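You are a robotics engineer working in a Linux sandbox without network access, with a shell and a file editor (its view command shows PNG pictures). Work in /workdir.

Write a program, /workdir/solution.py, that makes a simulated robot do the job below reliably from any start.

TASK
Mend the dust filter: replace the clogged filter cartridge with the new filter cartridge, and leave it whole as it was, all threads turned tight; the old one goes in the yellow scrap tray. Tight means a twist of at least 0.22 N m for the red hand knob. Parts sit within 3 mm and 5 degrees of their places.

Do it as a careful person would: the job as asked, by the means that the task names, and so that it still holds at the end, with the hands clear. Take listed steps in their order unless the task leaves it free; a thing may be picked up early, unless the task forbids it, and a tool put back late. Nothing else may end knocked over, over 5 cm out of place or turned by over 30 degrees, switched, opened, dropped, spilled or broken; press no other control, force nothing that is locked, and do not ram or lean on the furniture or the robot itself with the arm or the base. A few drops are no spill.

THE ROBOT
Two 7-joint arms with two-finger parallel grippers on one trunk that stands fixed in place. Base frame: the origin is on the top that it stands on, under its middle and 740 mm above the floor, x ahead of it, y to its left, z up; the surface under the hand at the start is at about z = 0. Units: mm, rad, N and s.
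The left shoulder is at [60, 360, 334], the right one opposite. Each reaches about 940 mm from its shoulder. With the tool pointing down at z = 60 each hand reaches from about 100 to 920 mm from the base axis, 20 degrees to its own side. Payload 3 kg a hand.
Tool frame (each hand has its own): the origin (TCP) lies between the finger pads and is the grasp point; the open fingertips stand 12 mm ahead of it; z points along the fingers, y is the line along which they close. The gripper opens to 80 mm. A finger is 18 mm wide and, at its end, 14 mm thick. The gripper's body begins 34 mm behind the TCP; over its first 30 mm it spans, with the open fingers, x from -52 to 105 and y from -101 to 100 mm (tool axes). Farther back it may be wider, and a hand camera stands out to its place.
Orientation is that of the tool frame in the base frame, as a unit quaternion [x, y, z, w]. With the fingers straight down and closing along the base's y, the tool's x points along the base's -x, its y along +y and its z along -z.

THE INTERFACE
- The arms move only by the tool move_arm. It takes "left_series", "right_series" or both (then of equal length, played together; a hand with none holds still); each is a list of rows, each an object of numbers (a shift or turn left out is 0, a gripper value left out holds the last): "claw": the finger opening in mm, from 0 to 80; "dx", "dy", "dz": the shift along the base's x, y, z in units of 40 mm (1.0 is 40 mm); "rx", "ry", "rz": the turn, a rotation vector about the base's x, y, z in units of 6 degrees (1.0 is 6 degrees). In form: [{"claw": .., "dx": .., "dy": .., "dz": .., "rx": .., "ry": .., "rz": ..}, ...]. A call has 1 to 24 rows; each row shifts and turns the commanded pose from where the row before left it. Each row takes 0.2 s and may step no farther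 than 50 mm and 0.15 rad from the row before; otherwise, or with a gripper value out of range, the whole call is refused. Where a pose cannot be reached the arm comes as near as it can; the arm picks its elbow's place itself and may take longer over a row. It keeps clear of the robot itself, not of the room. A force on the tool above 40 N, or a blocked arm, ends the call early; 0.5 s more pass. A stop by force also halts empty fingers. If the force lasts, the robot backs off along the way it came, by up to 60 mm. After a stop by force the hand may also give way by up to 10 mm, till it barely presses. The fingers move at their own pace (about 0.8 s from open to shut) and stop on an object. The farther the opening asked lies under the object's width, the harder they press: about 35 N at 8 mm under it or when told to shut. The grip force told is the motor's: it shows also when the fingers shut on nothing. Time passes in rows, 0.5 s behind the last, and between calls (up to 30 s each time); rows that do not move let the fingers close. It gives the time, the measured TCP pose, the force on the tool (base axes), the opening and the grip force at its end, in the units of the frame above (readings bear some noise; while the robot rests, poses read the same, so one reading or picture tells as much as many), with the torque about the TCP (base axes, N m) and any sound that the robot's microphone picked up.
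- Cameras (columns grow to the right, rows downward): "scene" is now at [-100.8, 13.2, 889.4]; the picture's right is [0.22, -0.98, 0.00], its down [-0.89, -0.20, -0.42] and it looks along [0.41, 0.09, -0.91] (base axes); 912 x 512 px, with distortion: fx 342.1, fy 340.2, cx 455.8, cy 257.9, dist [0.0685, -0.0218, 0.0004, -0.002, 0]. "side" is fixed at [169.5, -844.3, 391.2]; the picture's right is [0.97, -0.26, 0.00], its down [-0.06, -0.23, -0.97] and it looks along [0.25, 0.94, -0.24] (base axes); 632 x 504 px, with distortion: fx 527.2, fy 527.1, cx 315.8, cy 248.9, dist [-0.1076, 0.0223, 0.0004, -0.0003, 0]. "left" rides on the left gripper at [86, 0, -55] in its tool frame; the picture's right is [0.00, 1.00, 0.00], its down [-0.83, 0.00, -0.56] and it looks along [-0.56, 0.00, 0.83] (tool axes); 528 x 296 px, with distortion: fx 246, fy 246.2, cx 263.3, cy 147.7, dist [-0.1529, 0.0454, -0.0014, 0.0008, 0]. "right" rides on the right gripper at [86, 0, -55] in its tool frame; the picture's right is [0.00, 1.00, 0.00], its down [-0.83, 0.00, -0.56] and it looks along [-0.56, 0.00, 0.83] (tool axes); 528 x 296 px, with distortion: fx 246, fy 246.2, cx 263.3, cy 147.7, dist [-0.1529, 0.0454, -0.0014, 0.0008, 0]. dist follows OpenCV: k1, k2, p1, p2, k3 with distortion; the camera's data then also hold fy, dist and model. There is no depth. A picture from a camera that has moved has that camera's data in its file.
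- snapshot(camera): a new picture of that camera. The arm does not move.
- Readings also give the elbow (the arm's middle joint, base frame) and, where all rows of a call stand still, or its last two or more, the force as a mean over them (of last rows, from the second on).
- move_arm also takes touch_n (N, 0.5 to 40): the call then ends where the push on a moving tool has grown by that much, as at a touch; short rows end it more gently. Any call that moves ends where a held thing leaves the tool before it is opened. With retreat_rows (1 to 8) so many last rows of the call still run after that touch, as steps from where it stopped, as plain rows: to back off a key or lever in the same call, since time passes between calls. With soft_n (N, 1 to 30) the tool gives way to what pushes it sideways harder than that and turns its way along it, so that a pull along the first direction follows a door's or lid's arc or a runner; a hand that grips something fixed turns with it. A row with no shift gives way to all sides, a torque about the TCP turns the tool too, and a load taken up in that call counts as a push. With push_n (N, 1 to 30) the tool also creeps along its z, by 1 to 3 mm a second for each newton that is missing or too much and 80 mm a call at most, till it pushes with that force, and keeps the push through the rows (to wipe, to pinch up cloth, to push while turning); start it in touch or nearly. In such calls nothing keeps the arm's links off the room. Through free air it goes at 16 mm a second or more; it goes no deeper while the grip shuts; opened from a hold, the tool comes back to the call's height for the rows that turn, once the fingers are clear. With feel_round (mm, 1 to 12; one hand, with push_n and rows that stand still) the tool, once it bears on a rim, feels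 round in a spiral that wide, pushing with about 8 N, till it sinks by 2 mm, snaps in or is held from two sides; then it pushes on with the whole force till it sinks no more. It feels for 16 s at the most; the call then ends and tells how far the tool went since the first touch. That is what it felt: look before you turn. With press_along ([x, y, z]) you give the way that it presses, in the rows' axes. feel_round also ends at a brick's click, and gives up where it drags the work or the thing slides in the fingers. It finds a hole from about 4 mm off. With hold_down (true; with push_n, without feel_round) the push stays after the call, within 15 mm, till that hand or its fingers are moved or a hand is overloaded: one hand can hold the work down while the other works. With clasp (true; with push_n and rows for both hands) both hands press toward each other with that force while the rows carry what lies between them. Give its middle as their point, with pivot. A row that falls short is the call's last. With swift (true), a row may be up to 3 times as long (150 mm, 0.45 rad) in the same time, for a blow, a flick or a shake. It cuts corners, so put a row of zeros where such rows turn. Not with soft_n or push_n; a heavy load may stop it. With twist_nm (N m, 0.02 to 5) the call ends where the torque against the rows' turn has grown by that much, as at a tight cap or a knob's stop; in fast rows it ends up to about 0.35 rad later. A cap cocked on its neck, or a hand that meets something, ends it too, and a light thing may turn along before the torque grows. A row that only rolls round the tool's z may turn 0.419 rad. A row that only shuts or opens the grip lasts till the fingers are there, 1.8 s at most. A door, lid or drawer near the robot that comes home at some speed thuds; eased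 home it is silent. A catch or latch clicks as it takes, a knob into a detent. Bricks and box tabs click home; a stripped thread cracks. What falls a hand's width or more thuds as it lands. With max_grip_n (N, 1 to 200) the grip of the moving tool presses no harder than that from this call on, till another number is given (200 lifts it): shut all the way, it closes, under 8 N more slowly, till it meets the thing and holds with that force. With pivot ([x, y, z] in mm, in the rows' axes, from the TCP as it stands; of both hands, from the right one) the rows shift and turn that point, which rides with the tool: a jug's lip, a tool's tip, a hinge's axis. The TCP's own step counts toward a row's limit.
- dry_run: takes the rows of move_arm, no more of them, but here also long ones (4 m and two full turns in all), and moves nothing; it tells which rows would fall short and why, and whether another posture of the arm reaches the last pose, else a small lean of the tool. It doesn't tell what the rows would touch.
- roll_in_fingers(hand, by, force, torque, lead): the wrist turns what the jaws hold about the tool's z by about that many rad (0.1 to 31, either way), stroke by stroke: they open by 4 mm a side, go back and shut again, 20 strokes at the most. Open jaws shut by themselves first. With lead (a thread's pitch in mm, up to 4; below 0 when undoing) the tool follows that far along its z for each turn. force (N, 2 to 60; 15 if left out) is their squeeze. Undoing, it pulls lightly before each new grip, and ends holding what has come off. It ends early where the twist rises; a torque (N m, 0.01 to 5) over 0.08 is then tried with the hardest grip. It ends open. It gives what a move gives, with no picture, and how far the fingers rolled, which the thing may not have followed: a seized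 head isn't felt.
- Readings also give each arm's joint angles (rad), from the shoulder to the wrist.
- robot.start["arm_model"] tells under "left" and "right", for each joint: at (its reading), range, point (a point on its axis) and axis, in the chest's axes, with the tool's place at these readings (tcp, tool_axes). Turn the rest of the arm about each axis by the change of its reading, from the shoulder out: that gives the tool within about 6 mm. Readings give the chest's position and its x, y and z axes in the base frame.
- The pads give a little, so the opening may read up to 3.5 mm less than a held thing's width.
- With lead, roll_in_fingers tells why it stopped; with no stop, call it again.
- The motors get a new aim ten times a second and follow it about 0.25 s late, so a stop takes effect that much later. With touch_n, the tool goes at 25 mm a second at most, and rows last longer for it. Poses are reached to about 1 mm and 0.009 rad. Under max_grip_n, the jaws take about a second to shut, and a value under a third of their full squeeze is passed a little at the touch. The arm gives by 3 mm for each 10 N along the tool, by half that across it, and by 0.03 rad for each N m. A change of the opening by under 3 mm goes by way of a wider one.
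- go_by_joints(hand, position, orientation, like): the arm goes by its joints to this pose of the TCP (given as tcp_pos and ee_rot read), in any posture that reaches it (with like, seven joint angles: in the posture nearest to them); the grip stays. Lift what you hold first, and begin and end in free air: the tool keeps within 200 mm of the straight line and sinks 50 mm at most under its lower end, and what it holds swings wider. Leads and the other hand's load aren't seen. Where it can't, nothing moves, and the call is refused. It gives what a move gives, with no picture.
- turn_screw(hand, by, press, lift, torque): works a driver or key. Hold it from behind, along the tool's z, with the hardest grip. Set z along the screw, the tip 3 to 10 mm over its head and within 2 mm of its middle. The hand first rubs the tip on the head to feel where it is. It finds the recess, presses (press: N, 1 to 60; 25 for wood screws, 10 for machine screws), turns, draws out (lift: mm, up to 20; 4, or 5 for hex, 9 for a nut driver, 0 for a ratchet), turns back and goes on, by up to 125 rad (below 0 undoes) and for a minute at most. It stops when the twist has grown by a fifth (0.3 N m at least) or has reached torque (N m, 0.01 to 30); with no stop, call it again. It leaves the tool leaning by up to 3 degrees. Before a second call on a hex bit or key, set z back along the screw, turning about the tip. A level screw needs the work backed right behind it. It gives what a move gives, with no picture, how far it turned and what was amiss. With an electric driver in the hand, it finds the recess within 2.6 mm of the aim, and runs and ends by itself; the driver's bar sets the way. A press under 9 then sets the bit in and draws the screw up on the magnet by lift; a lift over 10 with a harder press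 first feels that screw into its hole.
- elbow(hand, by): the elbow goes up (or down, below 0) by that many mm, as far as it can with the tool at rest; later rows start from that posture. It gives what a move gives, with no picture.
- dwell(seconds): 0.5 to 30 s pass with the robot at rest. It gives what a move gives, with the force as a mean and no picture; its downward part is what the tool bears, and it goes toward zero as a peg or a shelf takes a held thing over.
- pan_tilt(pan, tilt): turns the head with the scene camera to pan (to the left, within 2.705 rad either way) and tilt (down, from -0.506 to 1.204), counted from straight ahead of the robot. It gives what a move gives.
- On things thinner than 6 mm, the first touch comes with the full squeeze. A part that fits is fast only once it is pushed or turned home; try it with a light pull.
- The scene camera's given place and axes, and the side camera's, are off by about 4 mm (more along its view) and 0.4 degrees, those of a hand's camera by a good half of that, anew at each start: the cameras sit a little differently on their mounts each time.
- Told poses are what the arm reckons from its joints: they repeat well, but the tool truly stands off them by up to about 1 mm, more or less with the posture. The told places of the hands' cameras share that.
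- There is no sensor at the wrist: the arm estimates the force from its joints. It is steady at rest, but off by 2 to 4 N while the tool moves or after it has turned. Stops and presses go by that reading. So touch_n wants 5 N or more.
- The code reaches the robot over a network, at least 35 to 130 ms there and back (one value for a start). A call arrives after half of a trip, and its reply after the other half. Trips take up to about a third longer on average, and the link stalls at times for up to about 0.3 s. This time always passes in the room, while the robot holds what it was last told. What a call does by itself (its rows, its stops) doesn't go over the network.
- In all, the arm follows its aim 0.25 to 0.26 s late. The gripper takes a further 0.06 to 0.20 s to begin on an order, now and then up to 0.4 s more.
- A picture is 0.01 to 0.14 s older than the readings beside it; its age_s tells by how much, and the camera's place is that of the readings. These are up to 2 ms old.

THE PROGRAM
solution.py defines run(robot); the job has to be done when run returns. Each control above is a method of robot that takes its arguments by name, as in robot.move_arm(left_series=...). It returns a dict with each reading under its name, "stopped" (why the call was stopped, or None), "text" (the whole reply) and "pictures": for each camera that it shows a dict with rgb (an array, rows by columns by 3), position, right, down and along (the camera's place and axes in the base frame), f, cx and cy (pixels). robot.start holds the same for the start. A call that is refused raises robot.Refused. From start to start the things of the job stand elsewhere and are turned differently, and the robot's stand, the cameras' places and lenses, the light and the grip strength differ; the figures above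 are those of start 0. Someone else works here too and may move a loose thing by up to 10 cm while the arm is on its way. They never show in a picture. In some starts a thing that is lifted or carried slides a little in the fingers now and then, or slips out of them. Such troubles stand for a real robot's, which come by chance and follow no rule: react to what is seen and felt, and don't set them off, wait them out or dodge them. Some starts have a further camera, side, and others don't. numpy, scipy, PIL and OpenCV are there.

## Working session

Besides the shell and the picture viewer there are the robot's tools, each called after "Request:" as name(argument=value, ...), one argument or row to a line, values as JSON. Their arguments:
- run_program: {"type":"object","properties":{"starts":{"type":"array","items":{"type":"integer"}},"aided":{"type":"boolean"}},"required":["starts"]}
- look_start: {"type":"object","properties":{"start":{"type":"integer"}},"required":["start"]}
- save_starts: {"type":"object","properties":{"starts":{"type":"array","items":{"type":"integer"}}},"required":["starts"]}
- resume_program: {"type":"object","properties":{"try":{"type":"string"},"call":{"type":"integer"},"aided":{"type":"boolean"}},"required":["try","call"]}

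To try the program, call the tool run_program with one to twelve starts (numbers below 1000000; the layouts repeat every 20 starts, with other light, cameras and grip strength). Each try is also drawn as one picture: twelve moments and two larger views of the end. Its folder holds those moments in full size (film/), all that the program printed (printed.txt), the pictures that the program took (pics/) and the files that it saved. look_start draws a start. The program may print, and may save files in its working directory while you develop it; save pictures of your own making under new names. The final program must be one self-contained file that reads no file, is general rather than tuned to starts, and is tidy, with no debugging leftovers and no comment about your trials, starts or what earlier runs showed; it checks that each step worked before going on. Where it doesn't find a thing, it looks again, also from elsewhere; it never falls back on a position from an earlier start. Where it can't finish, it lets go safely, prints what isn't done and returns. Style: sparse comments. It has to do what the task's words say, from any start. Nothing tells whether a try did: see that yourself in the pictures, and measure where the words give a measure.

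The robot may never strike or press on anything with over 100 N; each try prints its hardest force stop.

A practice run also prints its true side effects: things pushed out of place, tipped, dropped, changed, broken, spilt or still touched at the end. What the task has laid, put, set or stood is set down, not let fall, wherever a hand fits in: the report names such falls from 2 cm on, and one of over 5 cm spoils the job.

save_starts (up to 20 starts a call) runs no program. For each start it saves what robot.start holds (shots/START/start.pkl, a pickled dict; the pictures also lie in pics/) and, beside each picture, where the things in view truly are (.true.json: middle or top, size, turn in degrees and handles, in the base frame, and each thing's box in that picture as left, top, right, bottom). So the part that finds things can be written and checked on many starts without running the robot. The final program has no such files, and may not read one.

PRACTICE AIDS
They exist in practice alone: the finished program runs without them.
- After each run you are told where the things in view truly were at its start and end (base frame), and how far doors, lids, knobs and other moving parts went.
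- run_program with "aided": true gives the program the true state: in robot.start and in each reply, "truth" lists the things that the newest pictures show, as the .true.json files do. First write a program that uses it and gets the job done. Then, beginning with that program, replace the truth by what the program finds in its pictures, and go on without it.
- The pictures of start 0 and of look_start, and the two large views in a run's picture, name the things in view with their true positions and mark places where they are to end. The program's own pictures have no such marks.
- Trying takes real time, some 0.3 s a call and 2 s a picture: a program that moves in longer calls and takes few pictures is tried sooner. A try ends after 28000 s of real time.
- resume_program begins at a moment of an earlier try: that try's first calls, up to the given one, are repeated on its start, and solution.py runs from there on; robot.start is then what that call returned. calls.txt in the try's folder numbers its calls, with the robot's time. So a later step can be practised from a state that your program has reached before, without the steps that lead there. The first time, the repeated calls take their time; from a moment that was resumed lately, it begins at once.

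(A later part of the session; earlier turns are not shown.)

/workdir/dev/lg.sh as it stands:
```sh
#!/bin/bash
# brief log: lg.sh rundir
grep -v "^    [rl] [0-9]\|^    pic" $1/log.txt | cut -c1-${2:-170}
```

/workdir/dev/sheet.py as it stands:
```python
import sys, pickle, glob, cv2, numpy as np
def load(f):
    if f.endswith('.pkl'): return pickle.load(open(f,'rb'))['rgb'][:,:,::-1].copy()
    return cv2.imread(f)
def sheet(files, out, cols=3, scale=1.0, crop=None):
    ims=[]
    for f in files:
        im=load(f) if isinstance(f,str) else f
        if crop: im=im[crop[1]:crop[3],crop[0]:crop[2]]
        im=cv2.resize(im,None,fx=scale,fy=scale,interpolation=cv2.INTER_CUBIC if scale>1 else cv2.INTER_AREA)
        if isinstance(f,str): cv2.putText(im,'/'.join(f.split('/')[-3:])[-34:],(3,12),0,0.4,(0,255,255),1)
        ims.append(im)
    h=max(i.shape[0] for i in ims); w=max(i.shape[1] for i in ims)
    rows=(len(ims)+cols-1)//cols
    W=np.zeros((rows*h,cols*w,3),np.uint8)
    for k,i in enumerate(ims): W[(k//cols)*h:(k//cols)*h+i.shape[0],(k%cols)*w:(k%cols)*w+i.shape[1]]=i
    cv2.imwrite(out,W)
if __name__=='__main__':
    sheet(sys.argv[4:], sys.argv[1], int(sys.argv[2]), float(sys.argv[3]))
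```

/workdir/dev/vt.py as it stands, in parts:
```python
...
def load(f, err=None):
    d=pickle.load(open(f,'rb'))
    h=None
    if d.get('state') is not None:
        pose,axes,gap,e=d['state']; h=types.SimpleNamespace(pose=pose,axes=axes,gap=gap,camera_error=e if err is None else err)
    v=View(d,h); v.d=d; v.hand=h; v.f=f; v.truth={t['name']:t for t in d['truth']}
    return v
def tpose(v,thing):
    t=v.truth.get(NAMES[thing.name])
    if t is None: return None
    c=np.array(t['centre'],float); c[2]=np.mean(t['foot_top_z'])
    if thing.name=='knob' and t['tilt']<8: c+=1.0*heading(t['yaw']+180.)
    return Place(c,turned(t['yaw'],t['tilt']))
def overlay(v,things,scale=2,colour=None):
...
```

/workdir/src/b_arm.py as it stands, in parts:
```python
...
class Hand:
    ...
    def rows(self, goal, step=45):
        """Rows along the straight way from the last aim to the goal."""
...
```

```bash
cd /workdir; dev/lg.sh runs/022_start47 190 | sed -n '/STEP fit the new/,$p' | head -90
```

```text
STEP fit the new cartridge 212.3
  plan new cartridge 4.71 ('right', [316.0, -464.0, 57.0, -32.0, 55.0], [327.0, -89.0, 104.0, 15.0, 55.0])
  plan new cartridge 4.71 ('right', [316.0, -464.0, 57.0, -32.0, 55.0], [327.0, -89.0, 104.0, 15.0, 55.0])
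  plan new cartridge 4.71 ('right', [316.0, -464.0, 57.0, -32.0, 55.0], [327.0, -89.0, 104.0, 15.0, 55.0])
  locate new cartridge [313.5, -460.8, 30.5] slant 2 spin -2 fit 0.77 ERR [-0.5, 2.2, -7.0] tilt 0 dspin 17
  pinpoint new cartridge [313.5, -460.8, 30.5] slant 2 spin -2 fit 0.77 ERR [-0.5, 2.2, -7.0] tilt 0 dspin 17
  load new cartridge [313.9, -460.2, 26.8] slant 2 spin -2 fit 0.80 ERR [-1.1, 2.8, -10.7] tilt 0 dspin 18 [-3.1  0.7  2.1]
RETRY the new cartridge slipped out of the fingers 234.2 217.8
  sighted new cartridge [311.6, -429.4, 37.5] slant 0 spin -5 fit 0.29 ERR [-2.4, 6.6, 0.0] tilt 0 dspin 19
  stance new cartridge [313.9, -434.9, 37.5] slant 0 spin -12 fit 0.51 ERR [-0.1, 1.1, 0.0] tilt 0 dspin 12
  askew new cartridge [315.5, -432.8, 23.7] slant 5 spin 10 fit 0.74 ERR [1.5, 3.2, -13.8] tilt 0 dspin 35
  plan new cartridge 4.71 ('right', [314.0, -435.0, 50.0, -36.0, 55.0], [327.0, -89.0, 104.0, 15.0, 55.0])
  plan new cartridge 4.71 ('right', [314.0, -435.0, 50.0, -36.0, 55.0], [327.0, -89.0, 104.0, 15.0, 55.0])
  plan new cartridge 4.71 ('right', [314.0, -435.0, 50.0, -36.0, 55.0], [327.0, -89.0, 104.0, 15.0, 55.0])
  locate new cartridge [312.8, -430.9, 23.7] slant 5 spin 34 fit 0.79 ERR [-1.2, 5.1, -13.8] tilt 0 dspin -12
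  pinpoint new cartridge [312.8, -430.9, 23.7] slant 5 spin 34 fit 0.79 ERR [-1.2, 5.1, -13.8] tilt 0 dspin -12
  load new cartridge [307.3, -426.6, 27.0] slant 5 spin 34 fit 0.80 ERR [-1.7, 4.4, -10.5] tilt 0 dspin -10 [6.7 0.1 3.8]
  load new cartridge [319.6, -88.7, 228.2] slant 5 spin 86 fit 0.78 ERR [-4.4, 1.3, -10.3] tilt 0 dspin -10 [ 6.9 -0.1  3.5]
  seat new cartridge -4.0
  seated new cartridge [324.9, -88.6, 72.9] slant 0 spin 0 fit 0.82 ERR [-2.1, -0.6, -4.6] tilt 0 dspin -25
STEP put the bowl back 291.9
  plan bowl 3.23 ('right', [207.0, -109.0, 108.0, 40.0, 30.0], [327.0, -89.0, 148.0, 35.0, 30.0])
  plan bowl 3.23 ('right', [207.0, -109.0, 108.0, 40.0, 30.0], [327.0, -89.0, 148.0, 35.0, 30.0])
  plan bowl 3.23 ('right', [207.0, -109.0, 108.0, 40.0, 30.0], [327.0, -89.0, 148.0, 35.0, 30.0])
  locate bowl [206.5, -108.9, 54.0] slant 0 spin 86 fit 0.49 ERR [-1.5, 0.1, 0.0] tilt 0 dspin -24
  pinpoint bowl [206.5, -108.9, 54.0] slant 0 spin 86 fit 0.49 ERR [-1.5, 0.1, 0.0] tilt 0 dspin -24
  load bowl [208.9, -107.5, 46.2] slant 0 spin 86 fit 0.58 ERR [0.9, 1.5, -7.8] tilt 0 dspin -24 [-6.3 -0.5  5.3]
  load bowl [330.3, -88.3, 232.3] slant 0 spin 82 fit 0.58 ERR [1.3, 0.7, -8.2] tilt 0 dspin -24 [-6.7 -0.9  5.4]
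  seat bowl 0.1
  seated bowl [330.4, -86.2, 82.1] slant 0 spin 0 fit 0.68 ERR [2.4, 1.8, -11.9] tilt 0 dspin -35
RETRY the bowl does not sit as it should 322.2 247.8
  sighted bowl [326.4, -90.8, 94.0] slant 0 spin 6 fit 0.30 ERR [-1.6, -2.8, 0.0] tilt 0 dspin -28
  stance bowl [327.4, -88.2, 94.0] slant 0 spin 2 fit 0.34 ERR [-0.6, -0.2, 0.0] tilt 0 dspin -32
  askew bowl [327.4, -87.7, 92.4] slant 0 spin 9 fit 0.36 ERR [-0.6, 0.3, -1.6] tilt 0 dspin -25
  plan bowl 4.89 ('right', [327.0, -88.0, 148.0, 45.0, 30.0], [327.0, -89.0, 148.0, 45.0, 30.0])
  plan bowl 4.89 ('right', [327.0, -88.0, 148.0, 45.0, 30.0], [327.0, -89.0, 148.0, 45.0, 30.0])
  locate bowl [327.3, -87.3, 94.0] slant 0 spin 3 fit 0.36 ERR [-0.7, 0.7, 0.0] tilt 0 dspin -31
  pinpoint bowl [328.3, -88.0, 94.0] slant 0 spin 3 fit 0.36 ERR [0.3, -0.0, 0.0] tilt 0 dspin -31
  load bowl [329.2, -86.9, 85.2] slant 0 spin 3 fit 0.59 ERR [1.2, 1.1, -8.8] tilt 0 dspin -31 [-5.6  0.2  6.9]
  load bowl [329.2, -88.1, 232.4] slant 0 spin 2 fit 0.57 ERR [1.2, 0.9, -8.6] tilt 0 dspin -32 [-5.5  0.2  6.3]
  seat bowl 0.6
  seated bowl [329.1, -86.0, 81.6] slant 0 spin 0 fit 0.66 ERR [2.1, 3.0, -12.4] tilt 0 dspin -35
RETRY the bowl does not sit as it should 371.8 333.9
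  sighted bowl [325.7, -90.7, 94.0] slant 0 spin 20 fit 0.31 ERR [-1.3, -1.7, 0.0] tilt 0 dspin -14
  stance bowl [327.4, -88.3, 94.0] slant 0 spin 40 fit 0.34 ERR [0.4, 0.7, 0.0] tilt 0 dspin 5
  askew bowl [327.3, -87.5, 92.2] slant 1 spin 48 fit 0.37 ERR [0.3, 1.5, -1.8] tilt 0 dspin 13
  plan bowl 4.89 ('right', [327.0, -88.0, 148.0, 45.0, 30.0], [327.0, -89.0, 148.0, 45.0, 30.0])
  plan bowl 4.89 ('right', [327.0, -88.0, 148.0, 45.0, 30.0], [327.0, -89.0, 148.0, 45.0, 30.0])
  locate bowl [326.2, -88.6, 94.0] slant 0 spin 51 fit 0.35 ERR [-0.8, 0.4, 0.0] tilt 0 dspin 16
  pinpoint bowl [327.3, -88.7, 94.0] slant 0 spin 51 fit 0.35 ERR [0.3, 0.3, 0.0] tilt 0 dspin 16
  load bowl [328.9, -86.9, 85.3] slant 0 spin 51 fit 0.59 ERR [1.9, 2.1, -8.7] tilt 0 dspin 16 [-6.5  0.1  6.3]
  load bowl [328.6, -88.3, 233.3] slant 0 spin 51 fit 0.57 ERR [1.6, 0.7, -7.7] tilt 0 dspin 16 [-5.5 -0.   6. ]
  seat bowl 0.4
  seated bowl [329.4, -86.0, 81.8] slant 0 spin 0 fit 0.65 ERR [2.4, 2.0, -12.2] tilt 0 dspin -35
RETRY the bowl does not sit as it should 423.6 384.0
  sighted bowl [325.6, -90.7, 94.0] slant 0 spin 7 fit 0.31 ERR [-1.4, -2.7, 0.0] tilt 0 dspin -27
  stance bowl [327.1, -88.4, 94.0] slant 0 spin 29 fit 0.34 ERR [0.1, -0.4, 0.0] tilt 0 dspin -5
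  askew bowl [327.1, -87.6, 92.3] slant 0 spin 37 fit 0.36 ERR [0.1, 0.4, -1.7] tilt 0 dspin 2
  plan bowl 4.89 ('right', [327.0, -88.0, 148.0, 45.0, 30.0], [327.0, -89.0, 148.0, 45.0, 30.0])
  plan bowl 4.89 ('right', [327.0, -88.0, 148.0, 45.0, 30.0], [327.0, -89.0, 148.0, 45.0, 30.0])
  locate bowl [327.2, -87.5, 94.0] slant 0 spin 23 fit 0.36 ERR [0.2, 0.5, 0.0] tilt 0 dspin -11
  pinpoint bowl [328.1, -87.6, 94.0] slant 0 spin 23 fit 0.36 ERR [1.1, 0.4, 0.0] tilt 0 dspin -11
  load bowl [328.9, -87.1, 85.5] slant 0 spin 23 fit 0.60 ERR [1.9, 1.9, -8.5] tilt 0 dspin -12 [-5.  -0.3  7. ]
RETRY the bowl slipped out of the fingers 462.6 435.9
  sighted bowl [326.2, -90.9, 102.0] slant 0 spin 7 fit 0.32 ERR [2.2, -4.9, 1.5] tilt 5 dspin -33
  stance bowl [327.5, -88.6, 102.0] slant 0 spin 14 fit 0.32 ERR [3.5, -2.6, 1.5] tilt 5 dspin -26
  askew bowl [325.0, -86.9, 99.0] slant 3 spin 34 fit 0.37 ERR [1.0, -0.9, -1.5] tilt 5 dspin -6
  plan bowl 4.89 ('right', [327.0, -89.0, 156.0, 45.0, 30.0], [327.0, -89.0, 148.0, 45.0, 30.0])
  plan bowl 4.89 ('right', [327.0, -89.0, 156.0, 45.0, 30.0], [327.0, -89.0, 148.0, 45.0, 30.0])
  locate bowl [326.0, -88.5, 102.0] slant 0 spin 22 fit 0.34 ERR [2.0, -2.5, 1.5] tilt 5 dspin -18
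RETRY the bowl is not as it was left 492.1 475.9
  sighted bowl [326.1, -89.8, 102.0] slant 0 spin 8 fit 0.32 ERR [2.1, -3.8, 1.5] tilt 5 dspin -32
  stance bowl [327.3, -88.7, 102.0] slant 0 spin 11 fit 0.32 ERR [3.3, -2.7, 1.5] tilt 5 dspin -29
  askew bowl [324.6, -86.9, 98.7] slant 3 spin 19 fit 0.37 ERR [0.6, -0.9, -1.8] tilt 5 dspin -21
  plan bowl 4.89 ('right', [327.0, -89.0, 156.0, 45.0, 30.0], [327.0, -89.0, 148.0, 45.0, 30.0])
  plan bowl 4.89 ('right', [327.0, -89.0, 156.0, 45.0, 30.0], [327.0, -89.0, 148.0, 45.0, 30.0])
  locate bowl [326.0, -88.7, 102.0] slant 0 spin 15 fit 0.36 ERR [2.0, -2.7, 1.5] tilt 5 dspin -25
RETRY the bowl is not as it was left 521.0 504.6
  sighted bowl [325.8, -91.5, 102.0] slant 0 spin 9 fit 0.31 ERR [1.8, -5.5, 1.5] tilt 5 dspin -31
  stance bowl [327.3, -88.7, 102.0] slant 0 spin 41 fit 0.31 ERR [3.3, -2.7, 1.5] tilt 5 dspin 0
  askew bowl [324.8, -86.9, 98.8] slant 3 spin 52 fit 0.36 ERR [0.8, -0.9, -1.7] tilt 5 dspin 11
  plan bowl 4.89 ('right', [327.0, -89.0, 156.0, 45.0, 30.0], [327.0, -89.0, 148.0, 45.0, 30.0])
  plan bowl 4.89 ('right', [327.0, -89.0, 156.0, 45.0, 30.0], [327.0, -89.0, 148.0, 45.0, 30.0])
  locate bowl [326.1, -88.7, 102.0] slant 0 spin 49 fit 0.32 ERR [2.1, -2.7, 1.5] tilt 5 dspin 8
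RETRY the bowl is not as it was left 549.5 533.2
  sighted bowl [325.9, -90.9, 102.0] slant 0 spin 4 fit 0.31 ERR [1.9, -4.9, 1.5] tilt 5 dspin 35
  stance bowl [327.6, -88.6, 102.0] slant 0 spin 27 fit 0.32 ERR [3.6, -2.6, 1.5] tilt 5 dspin -13
  askew bowl [326.5, -87.7, 98.9] slant 0 spin 35 fit 0.36 ERR [2.5, -1.7, -1.6] tilt 5 dspin -5
  plan bowl 4.89 ('right', [328.0, -89.0, 156.0, 45.0, 30.0], [327.0, -89.0, 148.0, 45.0, 30.0])
  plan bowl 4.89 ('right', [328.0, -89.0, 156.0, 45.0, 30.0], [327.0, -89.0, 148.0, 45.0, 30.0])
```

```bash
cd /workdir; dev/lg.sh runs/022_start49 190 | sed -n '/STEP put the bowl/,$p' | head -42
```

```text
STEP put the bowl back 239.7
  loose bowl -0.02 ('right', [48.0, -146.0, 40.0, 235.0, -35.0], np.float64(54.999999999999986))
  locate bowl [32.0, -197.8, 40.0] slant 89 spin 72 fit 0.62 ERR [-0.0, 1.2, 1.0] tilt 90 dspin -18
  pinpoint bowl [32.0, -197.8, 40.0] slant 89 spin 72 fit 0.62 ERR [-0.0, 1.2, 1.0] tilt 90 dspin -18
  parking bowl 1.07 [127.0, -127.0, 108.0, 94.0, 55.0]
RETRY the fingers met something on the way to the bowl 254.2 212.3
  sighted bowl [26.7, -201.3, 40.0] slant 90 spin 75 fit 0.46 ERR [-2.3, -1.3, 1.0] tilt 90 dspin -15
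   via hub
   no swing
  stance bowl [28.8, -199.1, 40.0] slant 90 spin 77 fit 0.52 ERR [-0.2, 0.9, 1.0] tilt 90 dspin -13
  askew bowl [28.8, -197.4, 33.6] slant 85 spin 140 fit 0.56 ERR [-0.2, 2.6, -5.4] tilt 90 dspin -22
  loose bowl -0.02 ('right', [44.0, -147.0, 40.0, 236.0, -35.0], np.float64(55.0))
   via hub
   no swing
  locate bowl [28.3, -198.4, 40.0] slant 90 spin 75 fit 0.61 ERR [-0.7, 1.6, 1.0] tilt 90 dspin -15
  pinpoint bowl [28.3, -198.4, 40.0] slant 90 spin 75 fit 0.61 ERR [-0.7, 1.6, 1.0] tilt 90 dspin -15
  parking bowl 1.07 [127.0, -127.0, 108.0, 94.0, 55.0]
RETRY the fingers met something on the way to the bowl 306.2 270.8
  sighted bowl [26.2, -201.1, 40.0] slant 90 spin 75 fit 0.48 ERR [-1.8, -1.1, 1.0] tilt 90 dspin -15
   via hub
   no swing
  stance bowl [28.1, -199.0, 40.0] slant 90 spin 76 fit 0.52 ERR [0.1, 1.0, 1.0] tilt 90 dspin -14
  askew bowl [28.6, -197.7, 34.4] slant 86 spin 153 fit 0.55 ERR [0.6, 2.3, -4.6] tilt 90 dspin -9
  loose bowl -0.03 ('right', [44.0, -147.0, 40.0, 235.0, -35.0], np.float64(55.0))
   via hub
   no swing
  locate bowl [28.0, -198.6, 40.0] slant 90 spin 75 fit 0.62 ERR [-0.0, 1.4, 1.0] tilt 90 dspin -15
  pinpoint bowl [28.0, -198.6, 40.0] slant 90 spin 75 fit 0.62 ERR [-0.0, 1.4, 1.0] tilt 90 dspin -15
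  parking bowl 1.07 [127.0, -127.0, 108.0, 94.0, 55.0]
RETRY the fingers met something on the way to the bowl 358.1 322.6
  sighted bowl [26.1, -201.8, 40.0] slant 90 spin 75 fit 0.46 ERR [-1.9, -1.8, 1.0] tilt 90 dspin -15
   via hub
   no swing
  stance bowl [28.0, -198.9, 40.0] slant 90 spin 76 fit 0.52 ERR [0.0, 1.1, 1.0] tilt 90 dspin -14
  askew bowl [28.2, -198.2, 36.7] slant 91 spin 167 fit 0.54 ERR [0.2, 1.8, -2.3] tilt 90 dspin 4
  loose bowl -0.02 ('right', [44.0, -147.0, 40.0, 235.0, -35.0], np.float64(55.0))
   via hub
   no swing
  locate bowl [27.7, -198.6, 40.0] slant 90 spin 75 fit 0.61 ERR [-0.3, 1.4, 1.0] tilt 90 dspin -15
  pinpoint bowl [27.7, -198.6, 40.0] slant 90 spin 75 fit 0.61 ERR [-0.3, 1.4, 1.0] tilt 90 dspin -15
  parking bowl 1.07 [127.0, -127.0, 108.0, 94.0, 55.0]
RETRY the fingers met something on the way to the bowl 409.9 374.3
```

```bash
cd /workdir; grep -n "pic" runs/022_start47/log.txt | awk '{print $3,$4,$5,$6,$7}' | sed -n 1,45p | tr '\n' ';'; dev/lg.sh runs/022_start47 170 | sed -n '1,/STEP fit the new/p' | grep -v "plan\|pinp"
cat > dev/ov.py <<'E'
"""ov.py RUN thing:picno:colour ... -> v/a.png with truth outline"""
from vt import *
r=sys.argv[1]; rows=[]
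for a in sys.argv[2:]:
    th,n,col=a.split(':'); th={'knob':knob,'bowl':bowl,'old':old,'new':new,'tray':tray}[th]
    v=load(f'/workdir/runs/{r}/s{int(n):03d}.pkl'); p=tpose(v,th)
    rows.append(np.hstack([overlay(v,[],1.4),overlay(v,[(th,p)] if p else [],1.4,col)]))
cv2.imwrite('/workdir/v/a.png',np.vstack(rows))
E
```

```text
1 left survey  ;2 right survey  ;3 left calib  ;4 left calib  ;5 left calib  ;6 right calib  ;7 right calib  ;8 right calib  ;9 right survey  ;10 left survey  ;11 right inspect new cartridge;12 right inspect new cartridge;13 right inspect new cartridge;14 right stroke knob ;15 right approach bowl ;16 left approach clogged cartridge;17 left released clogged cartridge;18 right approach new cartridge;19 right held new cartridge;20 left survey  ;21 right survey  ;22 right inspect new cartridge;23 right inspect new cartridge;24 right inspect new cartridge;25 right approach new cartridge;26 right held new cartridge;27 right held new cartridge;28 right released new cartridge;29 right approach bowl ;30 right held bowl ;31 right held bowl ;32 right released bowl ;33 right survey  ;34 left survey  ;35 right inspect bowl ;36 right inspect bowl ;37 right inspect bowl ;38 right approach bowl ;39 right held bowl ;40 right held bowl ;41 right released bowl ;42 right survey  ;43 left survey  ;44 right inspect bowl ;45 right inspect bowl ;STEP find the filter 0.0
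  knob [326.4, -89.3, 160.0] slant 0 spin -12 fit 0.62 ERR [-0.6, -1.3, 0.0] tilt 0 dspin 5
  leaflet [173.  22.  60.] 1 0.33
  calib [328.9, -89.0, 160.0] slant 0 spin 53 fit 0.87 ERR [1.9, -1.0, 0.0] tilt 0 dspin 0
  calib [327.8, -91.9, 160.0] slant 0 spin -18 fit 0.81 ERR [0.8, -3.9, 0.0] tilt 0 dspin 0
  calib [324.3, -90.5, 160.0] slant 0 spin -18 fit 0.80 ERR [-2.7, -2.5, 0.0] tilt 0 dspin 0
  calib [329.6, -88.0, 160.0] slant 0 spin 52 fit 0.78 ERR [2.6, 0.0, 0.0] tilt 0 dspin -1
  calib [327.4, -90.2, 160.0] slant 0 spin -19 fit 0.67 ERR [0.4, -2.2, 0.0] tilt 0 dspin -1
  calib [324.7, -88.9, 160.0] slant 0 spin -16 fit 0.72 ERR [-2.3, -0.9, 0.0] tilt 0 dspin 1
  unit [326.9, -88.8, 94.0] slant 0 spin 0 fit 1.00 ERR [-0.1, -0.8, 0.0] tilt 0 dspin 18 [[-1.7, -1.8, -0.1, -0.0, -0.2, -0.1], [-0.2, 1.0, 2.5, 0.1, -0.2, -0.1]] right 
STEP find the tray and the new cartridge 30.9
  first tray [240.3, 160.4, 17.5] slant 0 spin 112 fit 0.50 ERR [2.3, 1.4, 0.0] tilt 0 dspin 35
  first new cartridge [316.4, -526.6, 28.0] slant 90 spin 95 fit 0.33 ERR [2.4, -63.6, -9.5] tilt 0 dspin -28
  sighted new cartridge [320.9, -522.2, 28.0] slant 90 spin 100 fit 0.33 ERR [6.9, -59.2, -9.5] tilt 0 dspin -23
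  stance new cartridge [315.0, -464.2, 37.5] slant 0 spin -18 fit 0.47 ERR [1.0, -1.2, 0.0] tilt 0 dspin 1
  askew new cartridge [315.8, -463.0, 30.5] slant 2 spin -2 fit 0.64 ERR [1.8, -0.0, -7.0] tilt 0 dspin 17
STEP take the knob off 52.9
  knob [326.9, -88.8, 158.5] slant 0 spin 54 fit 0.71 ERR [-0.1, -0.8, -1.5] tilt 0 dspin 0
  parking knob 0.85 [207.0, -9.0, 16.0, 107.0, 0.0]
  down knob 0.6
STEP take the bowl off 155.2
  loose bowl 1.0 ('right', [327.0, -89.0, 148.0, -18.0, 30.0], np.float64(30.0))
  locate bowl [325.9, -87.6, 94.0] slant 0 spin 23 fit 0.38 ERR [-1.1, 0.4, 0.0] tilt 0 dspin -30
  parking bowl 0.84 [207.0, -109.0, 108.0, 40.0, 30.0]
  down bowl 0.0
STEP put the clogged cartridge in the tray 183.4
  locate clogged cartridge [326.7, -89.8, 77.5] slant 0 spin -18 fit 0.84 ERR [-0.3, -1.8, 0.0] tilt 0 dspin 0
  down clogged cartridge -0.3
  locate clogged cartridge [239.8, 159.1, 41.5] slant 0 spin -3 fit 0.88 ERR [-0.2, -1.9, 0.0] tilt 0 dspin 13
  tray [237.9, 157.4, 17.5] slant 0 spin 112 fit 0.63 ERR [-0.1, -1.6, 0.0] tilt 0 dspin 35
STEP fit the new cartridge 212.3
```

```bash
cd /workdir/dev; python3 ov.py 022_start47 new:18:orange bowl:29:dark bowl:32:dark
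```

```text
(no output)
```

View /workdir/v/a.png

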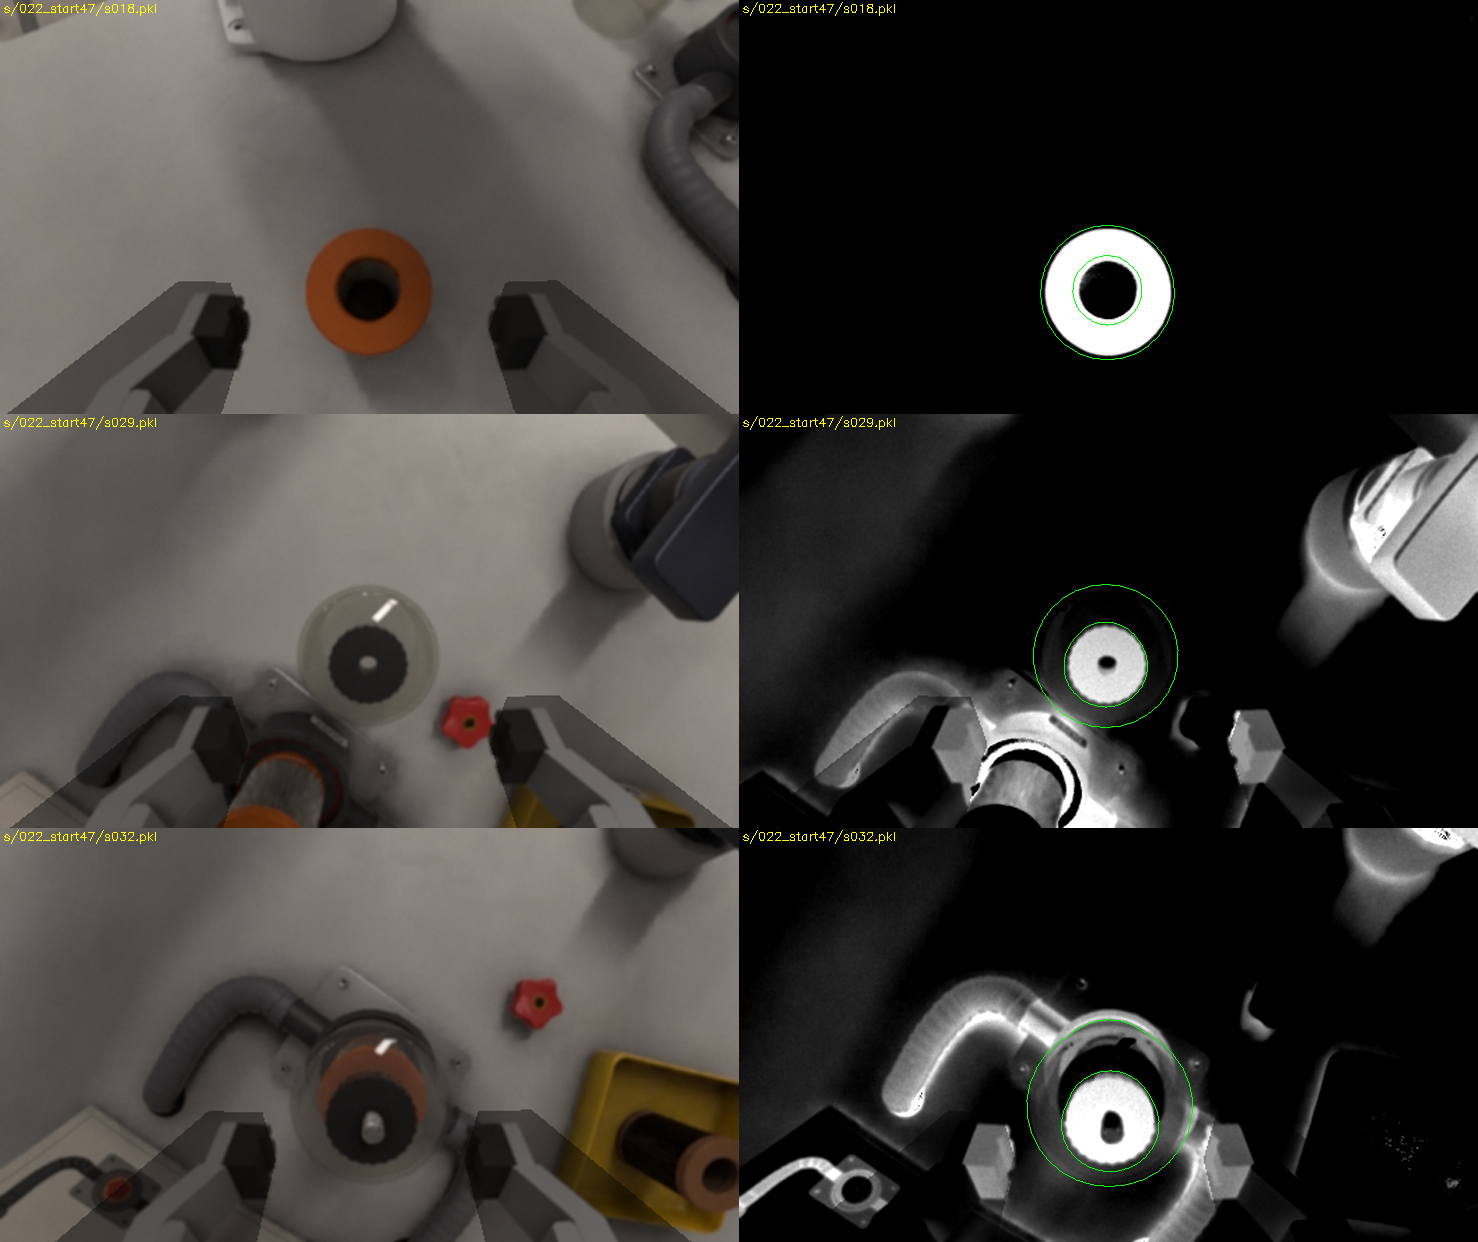

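```bash
cd /workdir; sed -n '/STEP put the bowl/,$p' runs/022_start49/log.txt | cut -c1-260 | sed -n 1,24p; dev/lg.sh runs/022_start49 190 | sed -n '/STEP take the bowl/,/STEP put the clog/p'; cd dev; python3 sheet.py ../v/a.png 2 1.3 $(grep "pic.*\(approach\|inspect\) bowl" ../runs/022_start49/log.txt | awk '{printf "../runs/022_start49/s%03d.pkl\n",$2}' | sed -n '5,8p')
```

```text
STEP put the bowl back 239.7
  loose bowl -0.02 ('right', [48.0, -146.0, 40.0, 235.0, -35.0], np.float64(54.999999999999986))
    r 241.4 [327.3, 12.6, 300.1, 44.4, 54.9] e [-0.2, -0.4, 0.1, -0.1, -0.1] F [-2.0, -0.8, 0.7] T 0.27 g 77.1 q [0.7, 0.4, 0.2, 1.7, 0.1, 2.0, 0.2]   
    r 246.2 [55.9, -134.7, 300.0, 235.1, -35.2] e [0.0, 0.0, 0.0, 0.0, 0.0] F [-0.8, -2.5, 6.3] T -0.05 g 77.1 q [1.4, -0.6, -0.0, 2.7, 0.2, 1.6, -2.8] {'swing': [0.0, -0.0, -0.0, -0.0, -0.0, 0.0, 0.0]}  
    r 248.2 [57.2, -134.8, 110.0, 235.2, -35.1] e [0.8, -0.3, -0.5, 0.2, -0.1] F [-2.2, -3.4, 7.1] T -0.34 g 80.0 q [1.4, -0.1, 0.0, 2.9, 0.3, 1.0, -2.9]   
    pic 22 right approach bowl
  locate bowl [32.0, -197.8, 40.0] slant 89 spin 72 fit 0.62 ERR [-0.0, 1.2, 1.0] tilt 90 dspin -18
  pinpoint bowl [32.0, -197.8, 40.0] slant 89 spin 72 fit 0.62 ERR [-0.0, 1.2, 1.0] tilt 90 dspin -18
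  parking bowl 1.07 [127.0, -127.0, 108.0, 94.0, 55.0]
    r 250.8 [48.6, -145.8, 110.2, 234.2, -34.9] e [0.8, 0.3, -0.3, -0.1, 0.1] F [-1.5, -4.3, 6.8] T -0.38 g 62.0 q [1.4, -0.2, 0.0, 2.9, 0.3, 0.9, -2.9]   
    r 253.2 [48.0, -145.0, 75.7, 234.2, -34.9] e [0.2, 1.1, 35.7, -0.0, 0.1] F [-0.3, 1.5, 0.1] T 0.16 g 62.0 q [1.4, -0.0, 0.0, 2.9, 0.4, 0.8, -3.0] {'touch_n': 10} stopped in row 3 (right hand): the force on the tool changed by as much as was asked; the  
    r 254.2 [47.9, -146.2, 74.9, 234.2, -34.9] e [0.1, -0.1, 34.9, -0.0, 0.1] F [-2.2, -1.4, -0.8] T 0.07 g 62.0 q [1.4, -0.0, 0.1, 2.9, 0.4, 0.8, -3.0] {'touch_n': 10} stopped in row 1 (right hand): the force on the tool changed by as much as was asked; the  
RETRY the fingers met something on the way to the bowl 254.2 212.3
    r 255.4 [47.8, -146.2, 74.9, 234.2, -34.9] e [-0.1, 0.0, 0.0, 0.0, 0.0] F [-1.1, -1.0, -0.5] T 0.02 g 80.0 q [1.4, -0.0, 0.1, 2.9, 0.4, 0.8, -3.0] {'max_grip_n': 200}  
    r 258.4 [48.5, -146.1, 301.3, 234.2, -34.6] e [0.6, 0.1, 1.3, -0.1, 0.4] F [-1.4, -1.9, -0.9] T 0.1 g 80.0 q [1.4, -0.7, 0.0, 2.8, 0.3, 1.6, -2.8]   
    r 263.4 [329.5, -200.0, 399.9, -0.2, 34.1] e [0.0, 0.0, 0.0, 0.0, 0.0] F [1.3, -0.5, -1.9] T 0.4 g 80.0 q [0.4, -0.4, 0.0, 2.3, 0.2, 1.8, 0.4] {'swing': [-0.0, -0.0, 0.0, 0.0, 0.0, 0.0, -0.0]}  
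    r 264.4 [330.5, -199.8, 400.0, 0.5, 34.1] e [0.5, 0.2, 0.0, 0.5, 0.1] F [1.3, -1.4, -2.4] T 0.28 g 80.0 q [0.4, -0.4, 0.0, 2.3, 0.2, 1.8, 0.4]   
    pic 23 right survey
    l 266.1 [330.3, 199.9, 399.8, 0.0, 34.1] e [0.0, 0.0, 0.0, 0.0, 0.0] F [0.6, 2.0, -1.3] T 0.16 g 79.9 q [0.4, -0.4, 0.0, 2.3, 0.2, 1.8, 0.4] {'swing': [-0.0, 0.0, 0.0, -0.0, -0.0, 0.0, -0.0]}  
    l 267.1 [329.4, 200.0, 399.8, -0.0, 34.2] e [-0.6, 0.0, -0.2, -0.0, 0.2] F [0.3, 0.9, 1.0] T 0.09 g 79.9 q [0.4, -0.4, 0.0, 2.3, 0.2, 1.8, 0.4]   
    pic 24 left survey
  sighted bowl [26.7, -201.3, 40.0] slant 90 spin 75 fit 0.46 ERR [-2.3, -1.3, 1.0] tilt 90 dspin -15
    l 269.8 [330.1, 380.1, 399.9, 0.1, 33.8] e [0.0, 0.0, 0.0, 0.0, 0.0] F [1.2, -0.3, 1.4] T 0.21 g 79.9 q [-0.0, -0.5, -0.0, 2.4, -0.0, 1.9, -0.1] {'swing': [0.0, -0.0, -0.0, 0.0, 0.0, -0.0, -0.0]}  
    l 270.8 [330.0, 379.9, 399.8, 0.0, 34.2] e [0.0, -0.1, -0.2, 0.0, 0.2] F [1.4, 1.2, 1.1] T 0.23 g 79.9 q [-0.0, -0.5, 0.0, 2.4, -0.0, 1.9, -0.0]   
STEP take the bowl off 124.8
  loose bowl 1.0 ('right', [327.0, 13.0, 148.0, -72.0, 30.0], np.float64(30.0))
  locate bowl [327.2, 11.9, 94.0] slant 0 spin 2 fit 0.52 ERR [0.2, -0.1, 0.0] tilt 0 dspin 20
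  pinpoint bowl [327.2, 11.9, 94.0] slant 0 spin 2 fit 0.52 ERR [0.2, -0.1, 0.0] tilt 0 dspin 20
  plan clogged cartridge 2.87 ('left', [327.0, 13.0, 104.0, 8.0, 55.0], [220.0, 235.0, 68.0, 12.0, 55.0])
  plan new cartridge 4.05 ('right', [337.0, -223.0, 64.0, 46.0, 55.0], [327.0, 13.0, 104.0, 44.0, 55.0])
  parking bowl 0.95 [187.0, -87.0, 108.0, 55.0, 30.0]
RETRY the bowl slipped out of the fingers 147.3 20.6
  sighted bowl [30.5, -200.5, 40.0] slant 90 spin 75 fit 0.47 ERR [-1.5, -1.5, 1.0] tilt 90 dspin -15
   via hub
   no swing
  stance bowl [32.3, -197.9, 40.0] slant 89 spin 72 fit 0.52 ERR [0.3, 1.1, 1.0] tilt 90 dspin -18
  askew bowl [32.8, -196.3, 33.6] slant 86 spin 14 fit 0.55 ERR [0.8, 2.7, -5.4] tilt 90 dspin -4
STEP put the clogged cartridge in the tray 174.4
```

View /workdir/v/a.png

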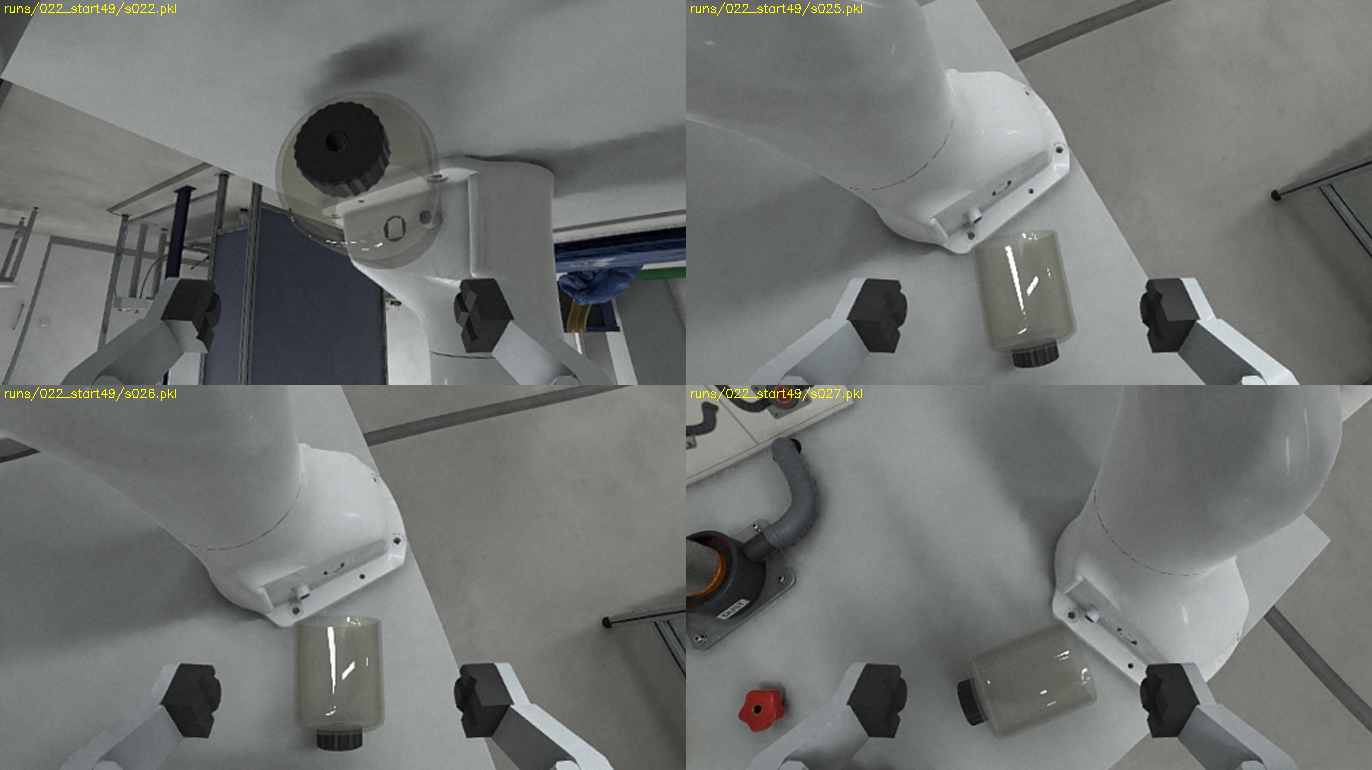

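```bash
cd /workdir; sed -n '/STEP put the bowl/,$p' runs/022_start49/log.txt | grep "touch_n" | cut -c1-175 | head -14; grep -m1 -A3 "touch_n" runs/022_start49/calls.txt | cut -c1-300; sed -n '/STEP take the bowl/,$p' runs/022_start49/log.txt | grep -B6 -m1 RETRY | cut -c1-220; python3 -c "
import pickle;s=pickle.load(open('shots/9/start.pkl','rb'));print(s['arm_model']['right']['range'])"; for s in 40 41 46; do grep -B5 "missed" runs/022_start$s/log.txt | cut -c1-130; grep -A2 "missed" runs/022_start$s/log.txt | tail -1 | cut -c1-100;  dev/lg.sh runs/022_start$s 120 | grep -A2 missed | tail -1; done
```

```text
    r 253.2 [48.0, -145.0, 75.7, 234.2, -34.9] e [0.2, 1.1, 35.7, -0.0, 0.1] F [-0.3, 1.5, 0.1] T 0.16 g 62.0 q [1.4, -0.0, 0.0, 2.9, 0.4, 0.8, -3.0] {'touch_n': 10} stopped i
    r 254.2 [47.9, -146.2, 74.9, 234.2, -34.9] e [0.1, -0.1, 34.9, -0.0, 0.1] F [-2.2, -1.4, -0.8] T 0.07 g 62.0 q [1.4, -0.0, 0.1, 2.9, 0.4, 0.8, -3.0] {'touch_n': 10} stoppe
    r 305.3 [44.2, -146.3, 76.3, 234.3, -34.8] e [0.7, 0.3, 36.3, 0.1, 0.2] F [-0.1, -0.7, -1.4] T -0.1 g 62.0 q [1.4, -0.0, 0.0, 2.9, 0.4, 0.8, -3.0] {'touch_n': 10} stopped 
    r 306.2 [44.0, -147.3, 76.2, 234.3, -34.8] e [0.5, -0.7, 36.2, 0.2, 0.2] F [0.7, 0.1, -0.4] T -0.05 g 62.0 q [1.4, -0.0, 0.0, 2.9, 0.4, 0.8, -3.0] {'touch_n': 10} stopped 
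    r 357.1 [44.2, -146.7, 75.9, 234.0, -35.0] e [0.6, 0.2, 35.9, -0.2, 0.0] F [-0.8, 0.1, 1.0] T 0.13 g 62.0 q [1.4, -0.0, 0.0, 2.9, 0.4, 0.8, -3.0] {'touch_n': 10} stopped i
    r 358.1 [44.0, -146.4, 75.9, 234.0, -35.0] e [0.4, 0.5, 35.9, -0.2, -0.0] F [2.2, 1.9, 4.1] T 0.04 g 62.0 q [1.4, -0.0, 0.1, 2.9, 0.4, 0.8, -3.0] {'touch_n': 10} stopped i
    r 408.8 [43.2, -146.6, 76.5, 234.4, -35.0] e [0.0, 0.3, 36.5, 0.1, -0.0] F [-2.0, -0.4, 0.4] T 0.04 g 62.0 q [1.4, -0.0, 0.0, 2.9, 0.4, 0.8, -3.0] {'touch_n': 10} stopped 
    r 409.9 [42.8, -146.3, 76.4, 234.4, -35.1] e [-0.4, 0.6, 36.4, 0.1, -0.1] F [1.3, -0.2, -0.2] T 0.05 g 62.1 q [1.4, -0.0, 0.0, 2.9, 0.4, 0.8, -3.0] {'touch_n': 10} stopped
    r 460.9 [43.4, -146.2, 75.7, 234.5, -35.0] e [0.6, 0.9, 35.7, 0.0, 0.0] F [-1.9, 0.6, 0.0] T 0.29 g 62.0 q [1.4, -0.0, 0.0, 2.9, 0.4, 0.8, -3.0] {'touch_n': 10} stopped in
    r 461.9 [43.4, -146.9, 75.7, 234.5, -35.0] e [0.6, 0.2, 35.7, 0.0, 0.0] F [0.9, -0.3, 0.8] T -0.08 g 62.0 q [1.4, -0.0, 0.0, 2.9, 0.4, 0.8, -3.0] {'touch_n': 10} stopped i
    r 513.1 [43.4, -146.9, 75.3, 234.2, -35.4] e [0.8, 0.5, 35.3, -0.2, -0.4] F [-0.9, -0.2, 0.9] T 0.1 g 62.0 q [1.4, -0.0, 0.0, 2.9, 0.4, 0.8, -3.0] {'touch_n': 10} stopped 
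    r 514.1 [43.4, -146.9, 75.1, 234.2, -35.4] e [0.8, 0.5, 35.1, -0.1, -0.4] F [1.0, -0.4, 1.7] T -0.07 g 62.0 q [1.4, -0.0, 0.0, 2.9, 0.4, 0.8, -3.0] {'touch_n': 10} stopped
    r 564.8 [42.4, -146.0, 76.3, 234.3, -35.0] e [0.2, 0.9, 36.3, 0.2, 0.0] F [1.4, -2.8, 2.3] T 0.05 g 62.0 q [1.4, -0.0, 0.0, 2.9, 0.4, 0.8, -3.0] {'touch_n': 10} stopped in
    r 565.8 [42.5, -146.5, 75.9, 234.3, -35.1] e [0.3, 0.4, 35.9, 0.2, -0.1] F [0.8, 1.7, -1.8] T -0.01 g 62.0 q [1.4, -0.0, 0.0, 2.9, 0.4, 0.8, -3.0] {'touch_n': 10} stopped 
  parking bowl 0.95 [187.0, -87.0, 108.0, 55.0, 30.0]
    r 136.6 [327.3, 12.1, 219.7, -71.8, 30.1] e [0.1, 0.2, 0.0, 0.2, 0.1] F [7.3, -5.2, -2.5] T 0.82 g 61.5 q [0.8, -0.1, 0.0, 2.6, 0.9, 0.6, 1.4]   
    r 140.1 [327.5, 12.2, 147.9, -71.9, 30.2] e [0.3, 0.3, -0.1, 0.1, 0.2] F [-1.6, 2.5, 2.8] T -0.02 g 61.5 q [0.9, 0.1, 0.1, 2.6, 1.2, 0.5, 1.1] {'touch_n': 10}  
    r 141.8 [327.5, 12.1, 147.8, -71.8, 30.1] e [0.3, 0.2, -0.2, 0.2, 0.1] F [-1.4, 2.8, 2.0] T 0.05 g 38.7 q [0.9, 0.1, 0.1, 2.6, 1.2, 0.5, 1.1] {'max_grip_n': 200}  
    r 144.2 [327.9, 12.2, 295.0, -71.8, 30.1] e [0.7, 0.3, 0.0, 0.2, 0.1] F [0.5, 1.4, -1.4] T -0.16 g 38.2 q [0.8, -0.3, 0.0, 2.6, 0.7, 0.7, 1.6]   
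    r 147.3 [239.1, -41.7, 294.8, 3.6, 30.1] e [52.3, 45.3, -0.2, -51.5, 0.1] F [-4.5, 4.8, -0.1] T 0.0 g 0.0 q [1.0, -0.3, -0.1, 2.5, 0.4, 1.4, 0.7]  stopped in row 13 (right hand): the held thing left the tool; the com
RETRY the bowl slipped out of the fingers 147.3 20.6
[[-2.86234, 2.86234], [-1.72788, 1.72788], [-2.86234, 2.86234], [0.10472, 3.03687], [-2.86234, 2.86234], [-0.57596, 3.12414], [-3.64774, 2.07694]]
  locate bowl [165.3, -69.6, 54.0] slant 0 spin 173 fit 0.67 ERR [0.3, -0.6, 0.0] tilt 0 dspin -13
  pinpoint bowl [165.3, -69.6, 54.0] slant 0 spin 173 fit 0.67 ERR [0.3, -0.6, 0.0] tilt 0 dspin -13
    r 223.3 [164.9, -69.4, 179.8, 59.7, 30.0] e [-0.4, 0.2, 0.1, -0.4, 0.0] F [-3.1, -1.1, 1.9] T 0.21 g 61.8 q [1.1, -0.1, 0.1, 2
    r 226.7 [165.3, -69.7, 108.6, 59.7, 30.0] e [-0.0, -0.1, 0.6, -0.4, 0.0] F [-0.2, 1.1, -0.4] T -0.08 g 61.8 q [1.1, 0.1, 0.1, 
    r 228.1 [165.3, -69.7, 108.6, 59.7, 30.0] e [-0.0, -0.1, 0.6, -0.4, 0.0] F [-0.2, 1.1, -0.6] T -0.07 g 0.0 q [1.1, 0.1, 0.1, 2
RETRY the fingers missed the bowl 228.1 188.8
    r 231.8 [164.6, -69.7, 300.1, 59.7, 30.0] e [-0.7, 0.0, 0.1, 0.0, -0.0] F [0.5, 0.9, -0.1] T -0.
   via hub
    r 299.2 [407.4, 173.6, 107.6, -13.0, 30.2] e [-0.2, 1.3, -0.7, 0.1, 0.2] F [0.5, 0.2, 0.6] T 0.16 g 61.8 q [0.8, 0.7, 0.1, 1.6
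    r 299.9 [407.1, 172.2, 107.7, -13.0, 30.2] e [-0.6, 0.0, -0.8, 0.1, 0.2] F [0.0, 0.3, 0.9] T 0.09 g 61.8 q [0.8, 0.7, 0.1, 1.7
    r 300.7 [408.0, 172.9, 108.7, -13.0, 30.2] e [0.1, 0.5, 0.0, 0.1, 0.2] F [0.2, 1.6, -0.1] T 0.16 g 61.8 q [0.8, 0.7, 0.1, 1.6,
    r 301.5 [407.7, 172.7, 108.3, -13.0, 30.2] e [0.0, 0.4, -0.0, 0.1, 0.2] F [0.0, 1.3, 0.1] T 0.15 g 61.8 q [0.8, 0.7, 0.1, 1.6,
    r 302.8 [407.7, 172.7, 108.3, -13.0, 30.2] e [0.0, 0.4, -0.0, 0.1, 0.2] F [0.0, 1.5, 0.2] T 0.16 g 0.0 q [0.8, 0.7, 0.1, 1.6, 
RETRY the fingers missed the bowl 302.8 275.1
    r 306.3 [407.1, 172.5, 300.1, -13.1, 30.0] e [-0.6, -0.2, 0.1, -0.1, -0.2] F [-0.8, -0.2, 0.5] T
  stance bowl [351.5, 122.6, 54.0] slant 0 spin 24 fit 0.55 ERR [0.5, -0.4, 0.0] tilt 0 dspin 16
  locate bowl [158.1, -57.4, 54.0] slant 0 spin 96 fit 0.71 ERR [0.1, -0.4, 0.0] tilt 0 dspin -17
  pinpoint bowl [158.3, -57.2, 54.0] slant 0 spin 96 fit 0.71 ERR [0.3, -0.2, 0.0] tilt 0 dspin -17
    r 262.4 [158.2, -57.3, 179.7, 42.0, 29.9] e [-0.1, -0.1, 0.0, -0.1, -0.1] F [2.0, 2.0, 0.8] T 0.06 g 61.7 q [1.1, -0.1, 0.1, 2
    r 265.9 [158.1, -57.2, 107.7, 42.0, 29.9] e [-0.2, 0.0, -0.3, -0.1, -0.1] F [-1.3, -0.4, 1.9] T 0.19 g 61.7 q [1.1, 0.1, 0.1, 
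    r 267.2 [158.1, -57.2, 107.8, 42.0, 29.9] e [-0.2, 0.0, -0.2, -0.1, -0.1] F [-1.1, -0.3, 1.8] T 0.22 g 0.0 q [1.1, 0.1, 0.1, 2
RETRY the fingers missed the bowl 267.2 230.6
    r 271.0 [158.6, -57.2, 300.2, 42.1, 29.7] e [0.5, 0.0, 0.2, 0.1, -0.2] F [-0.8, -0.3, -1.4] T 0.
   via hub
```

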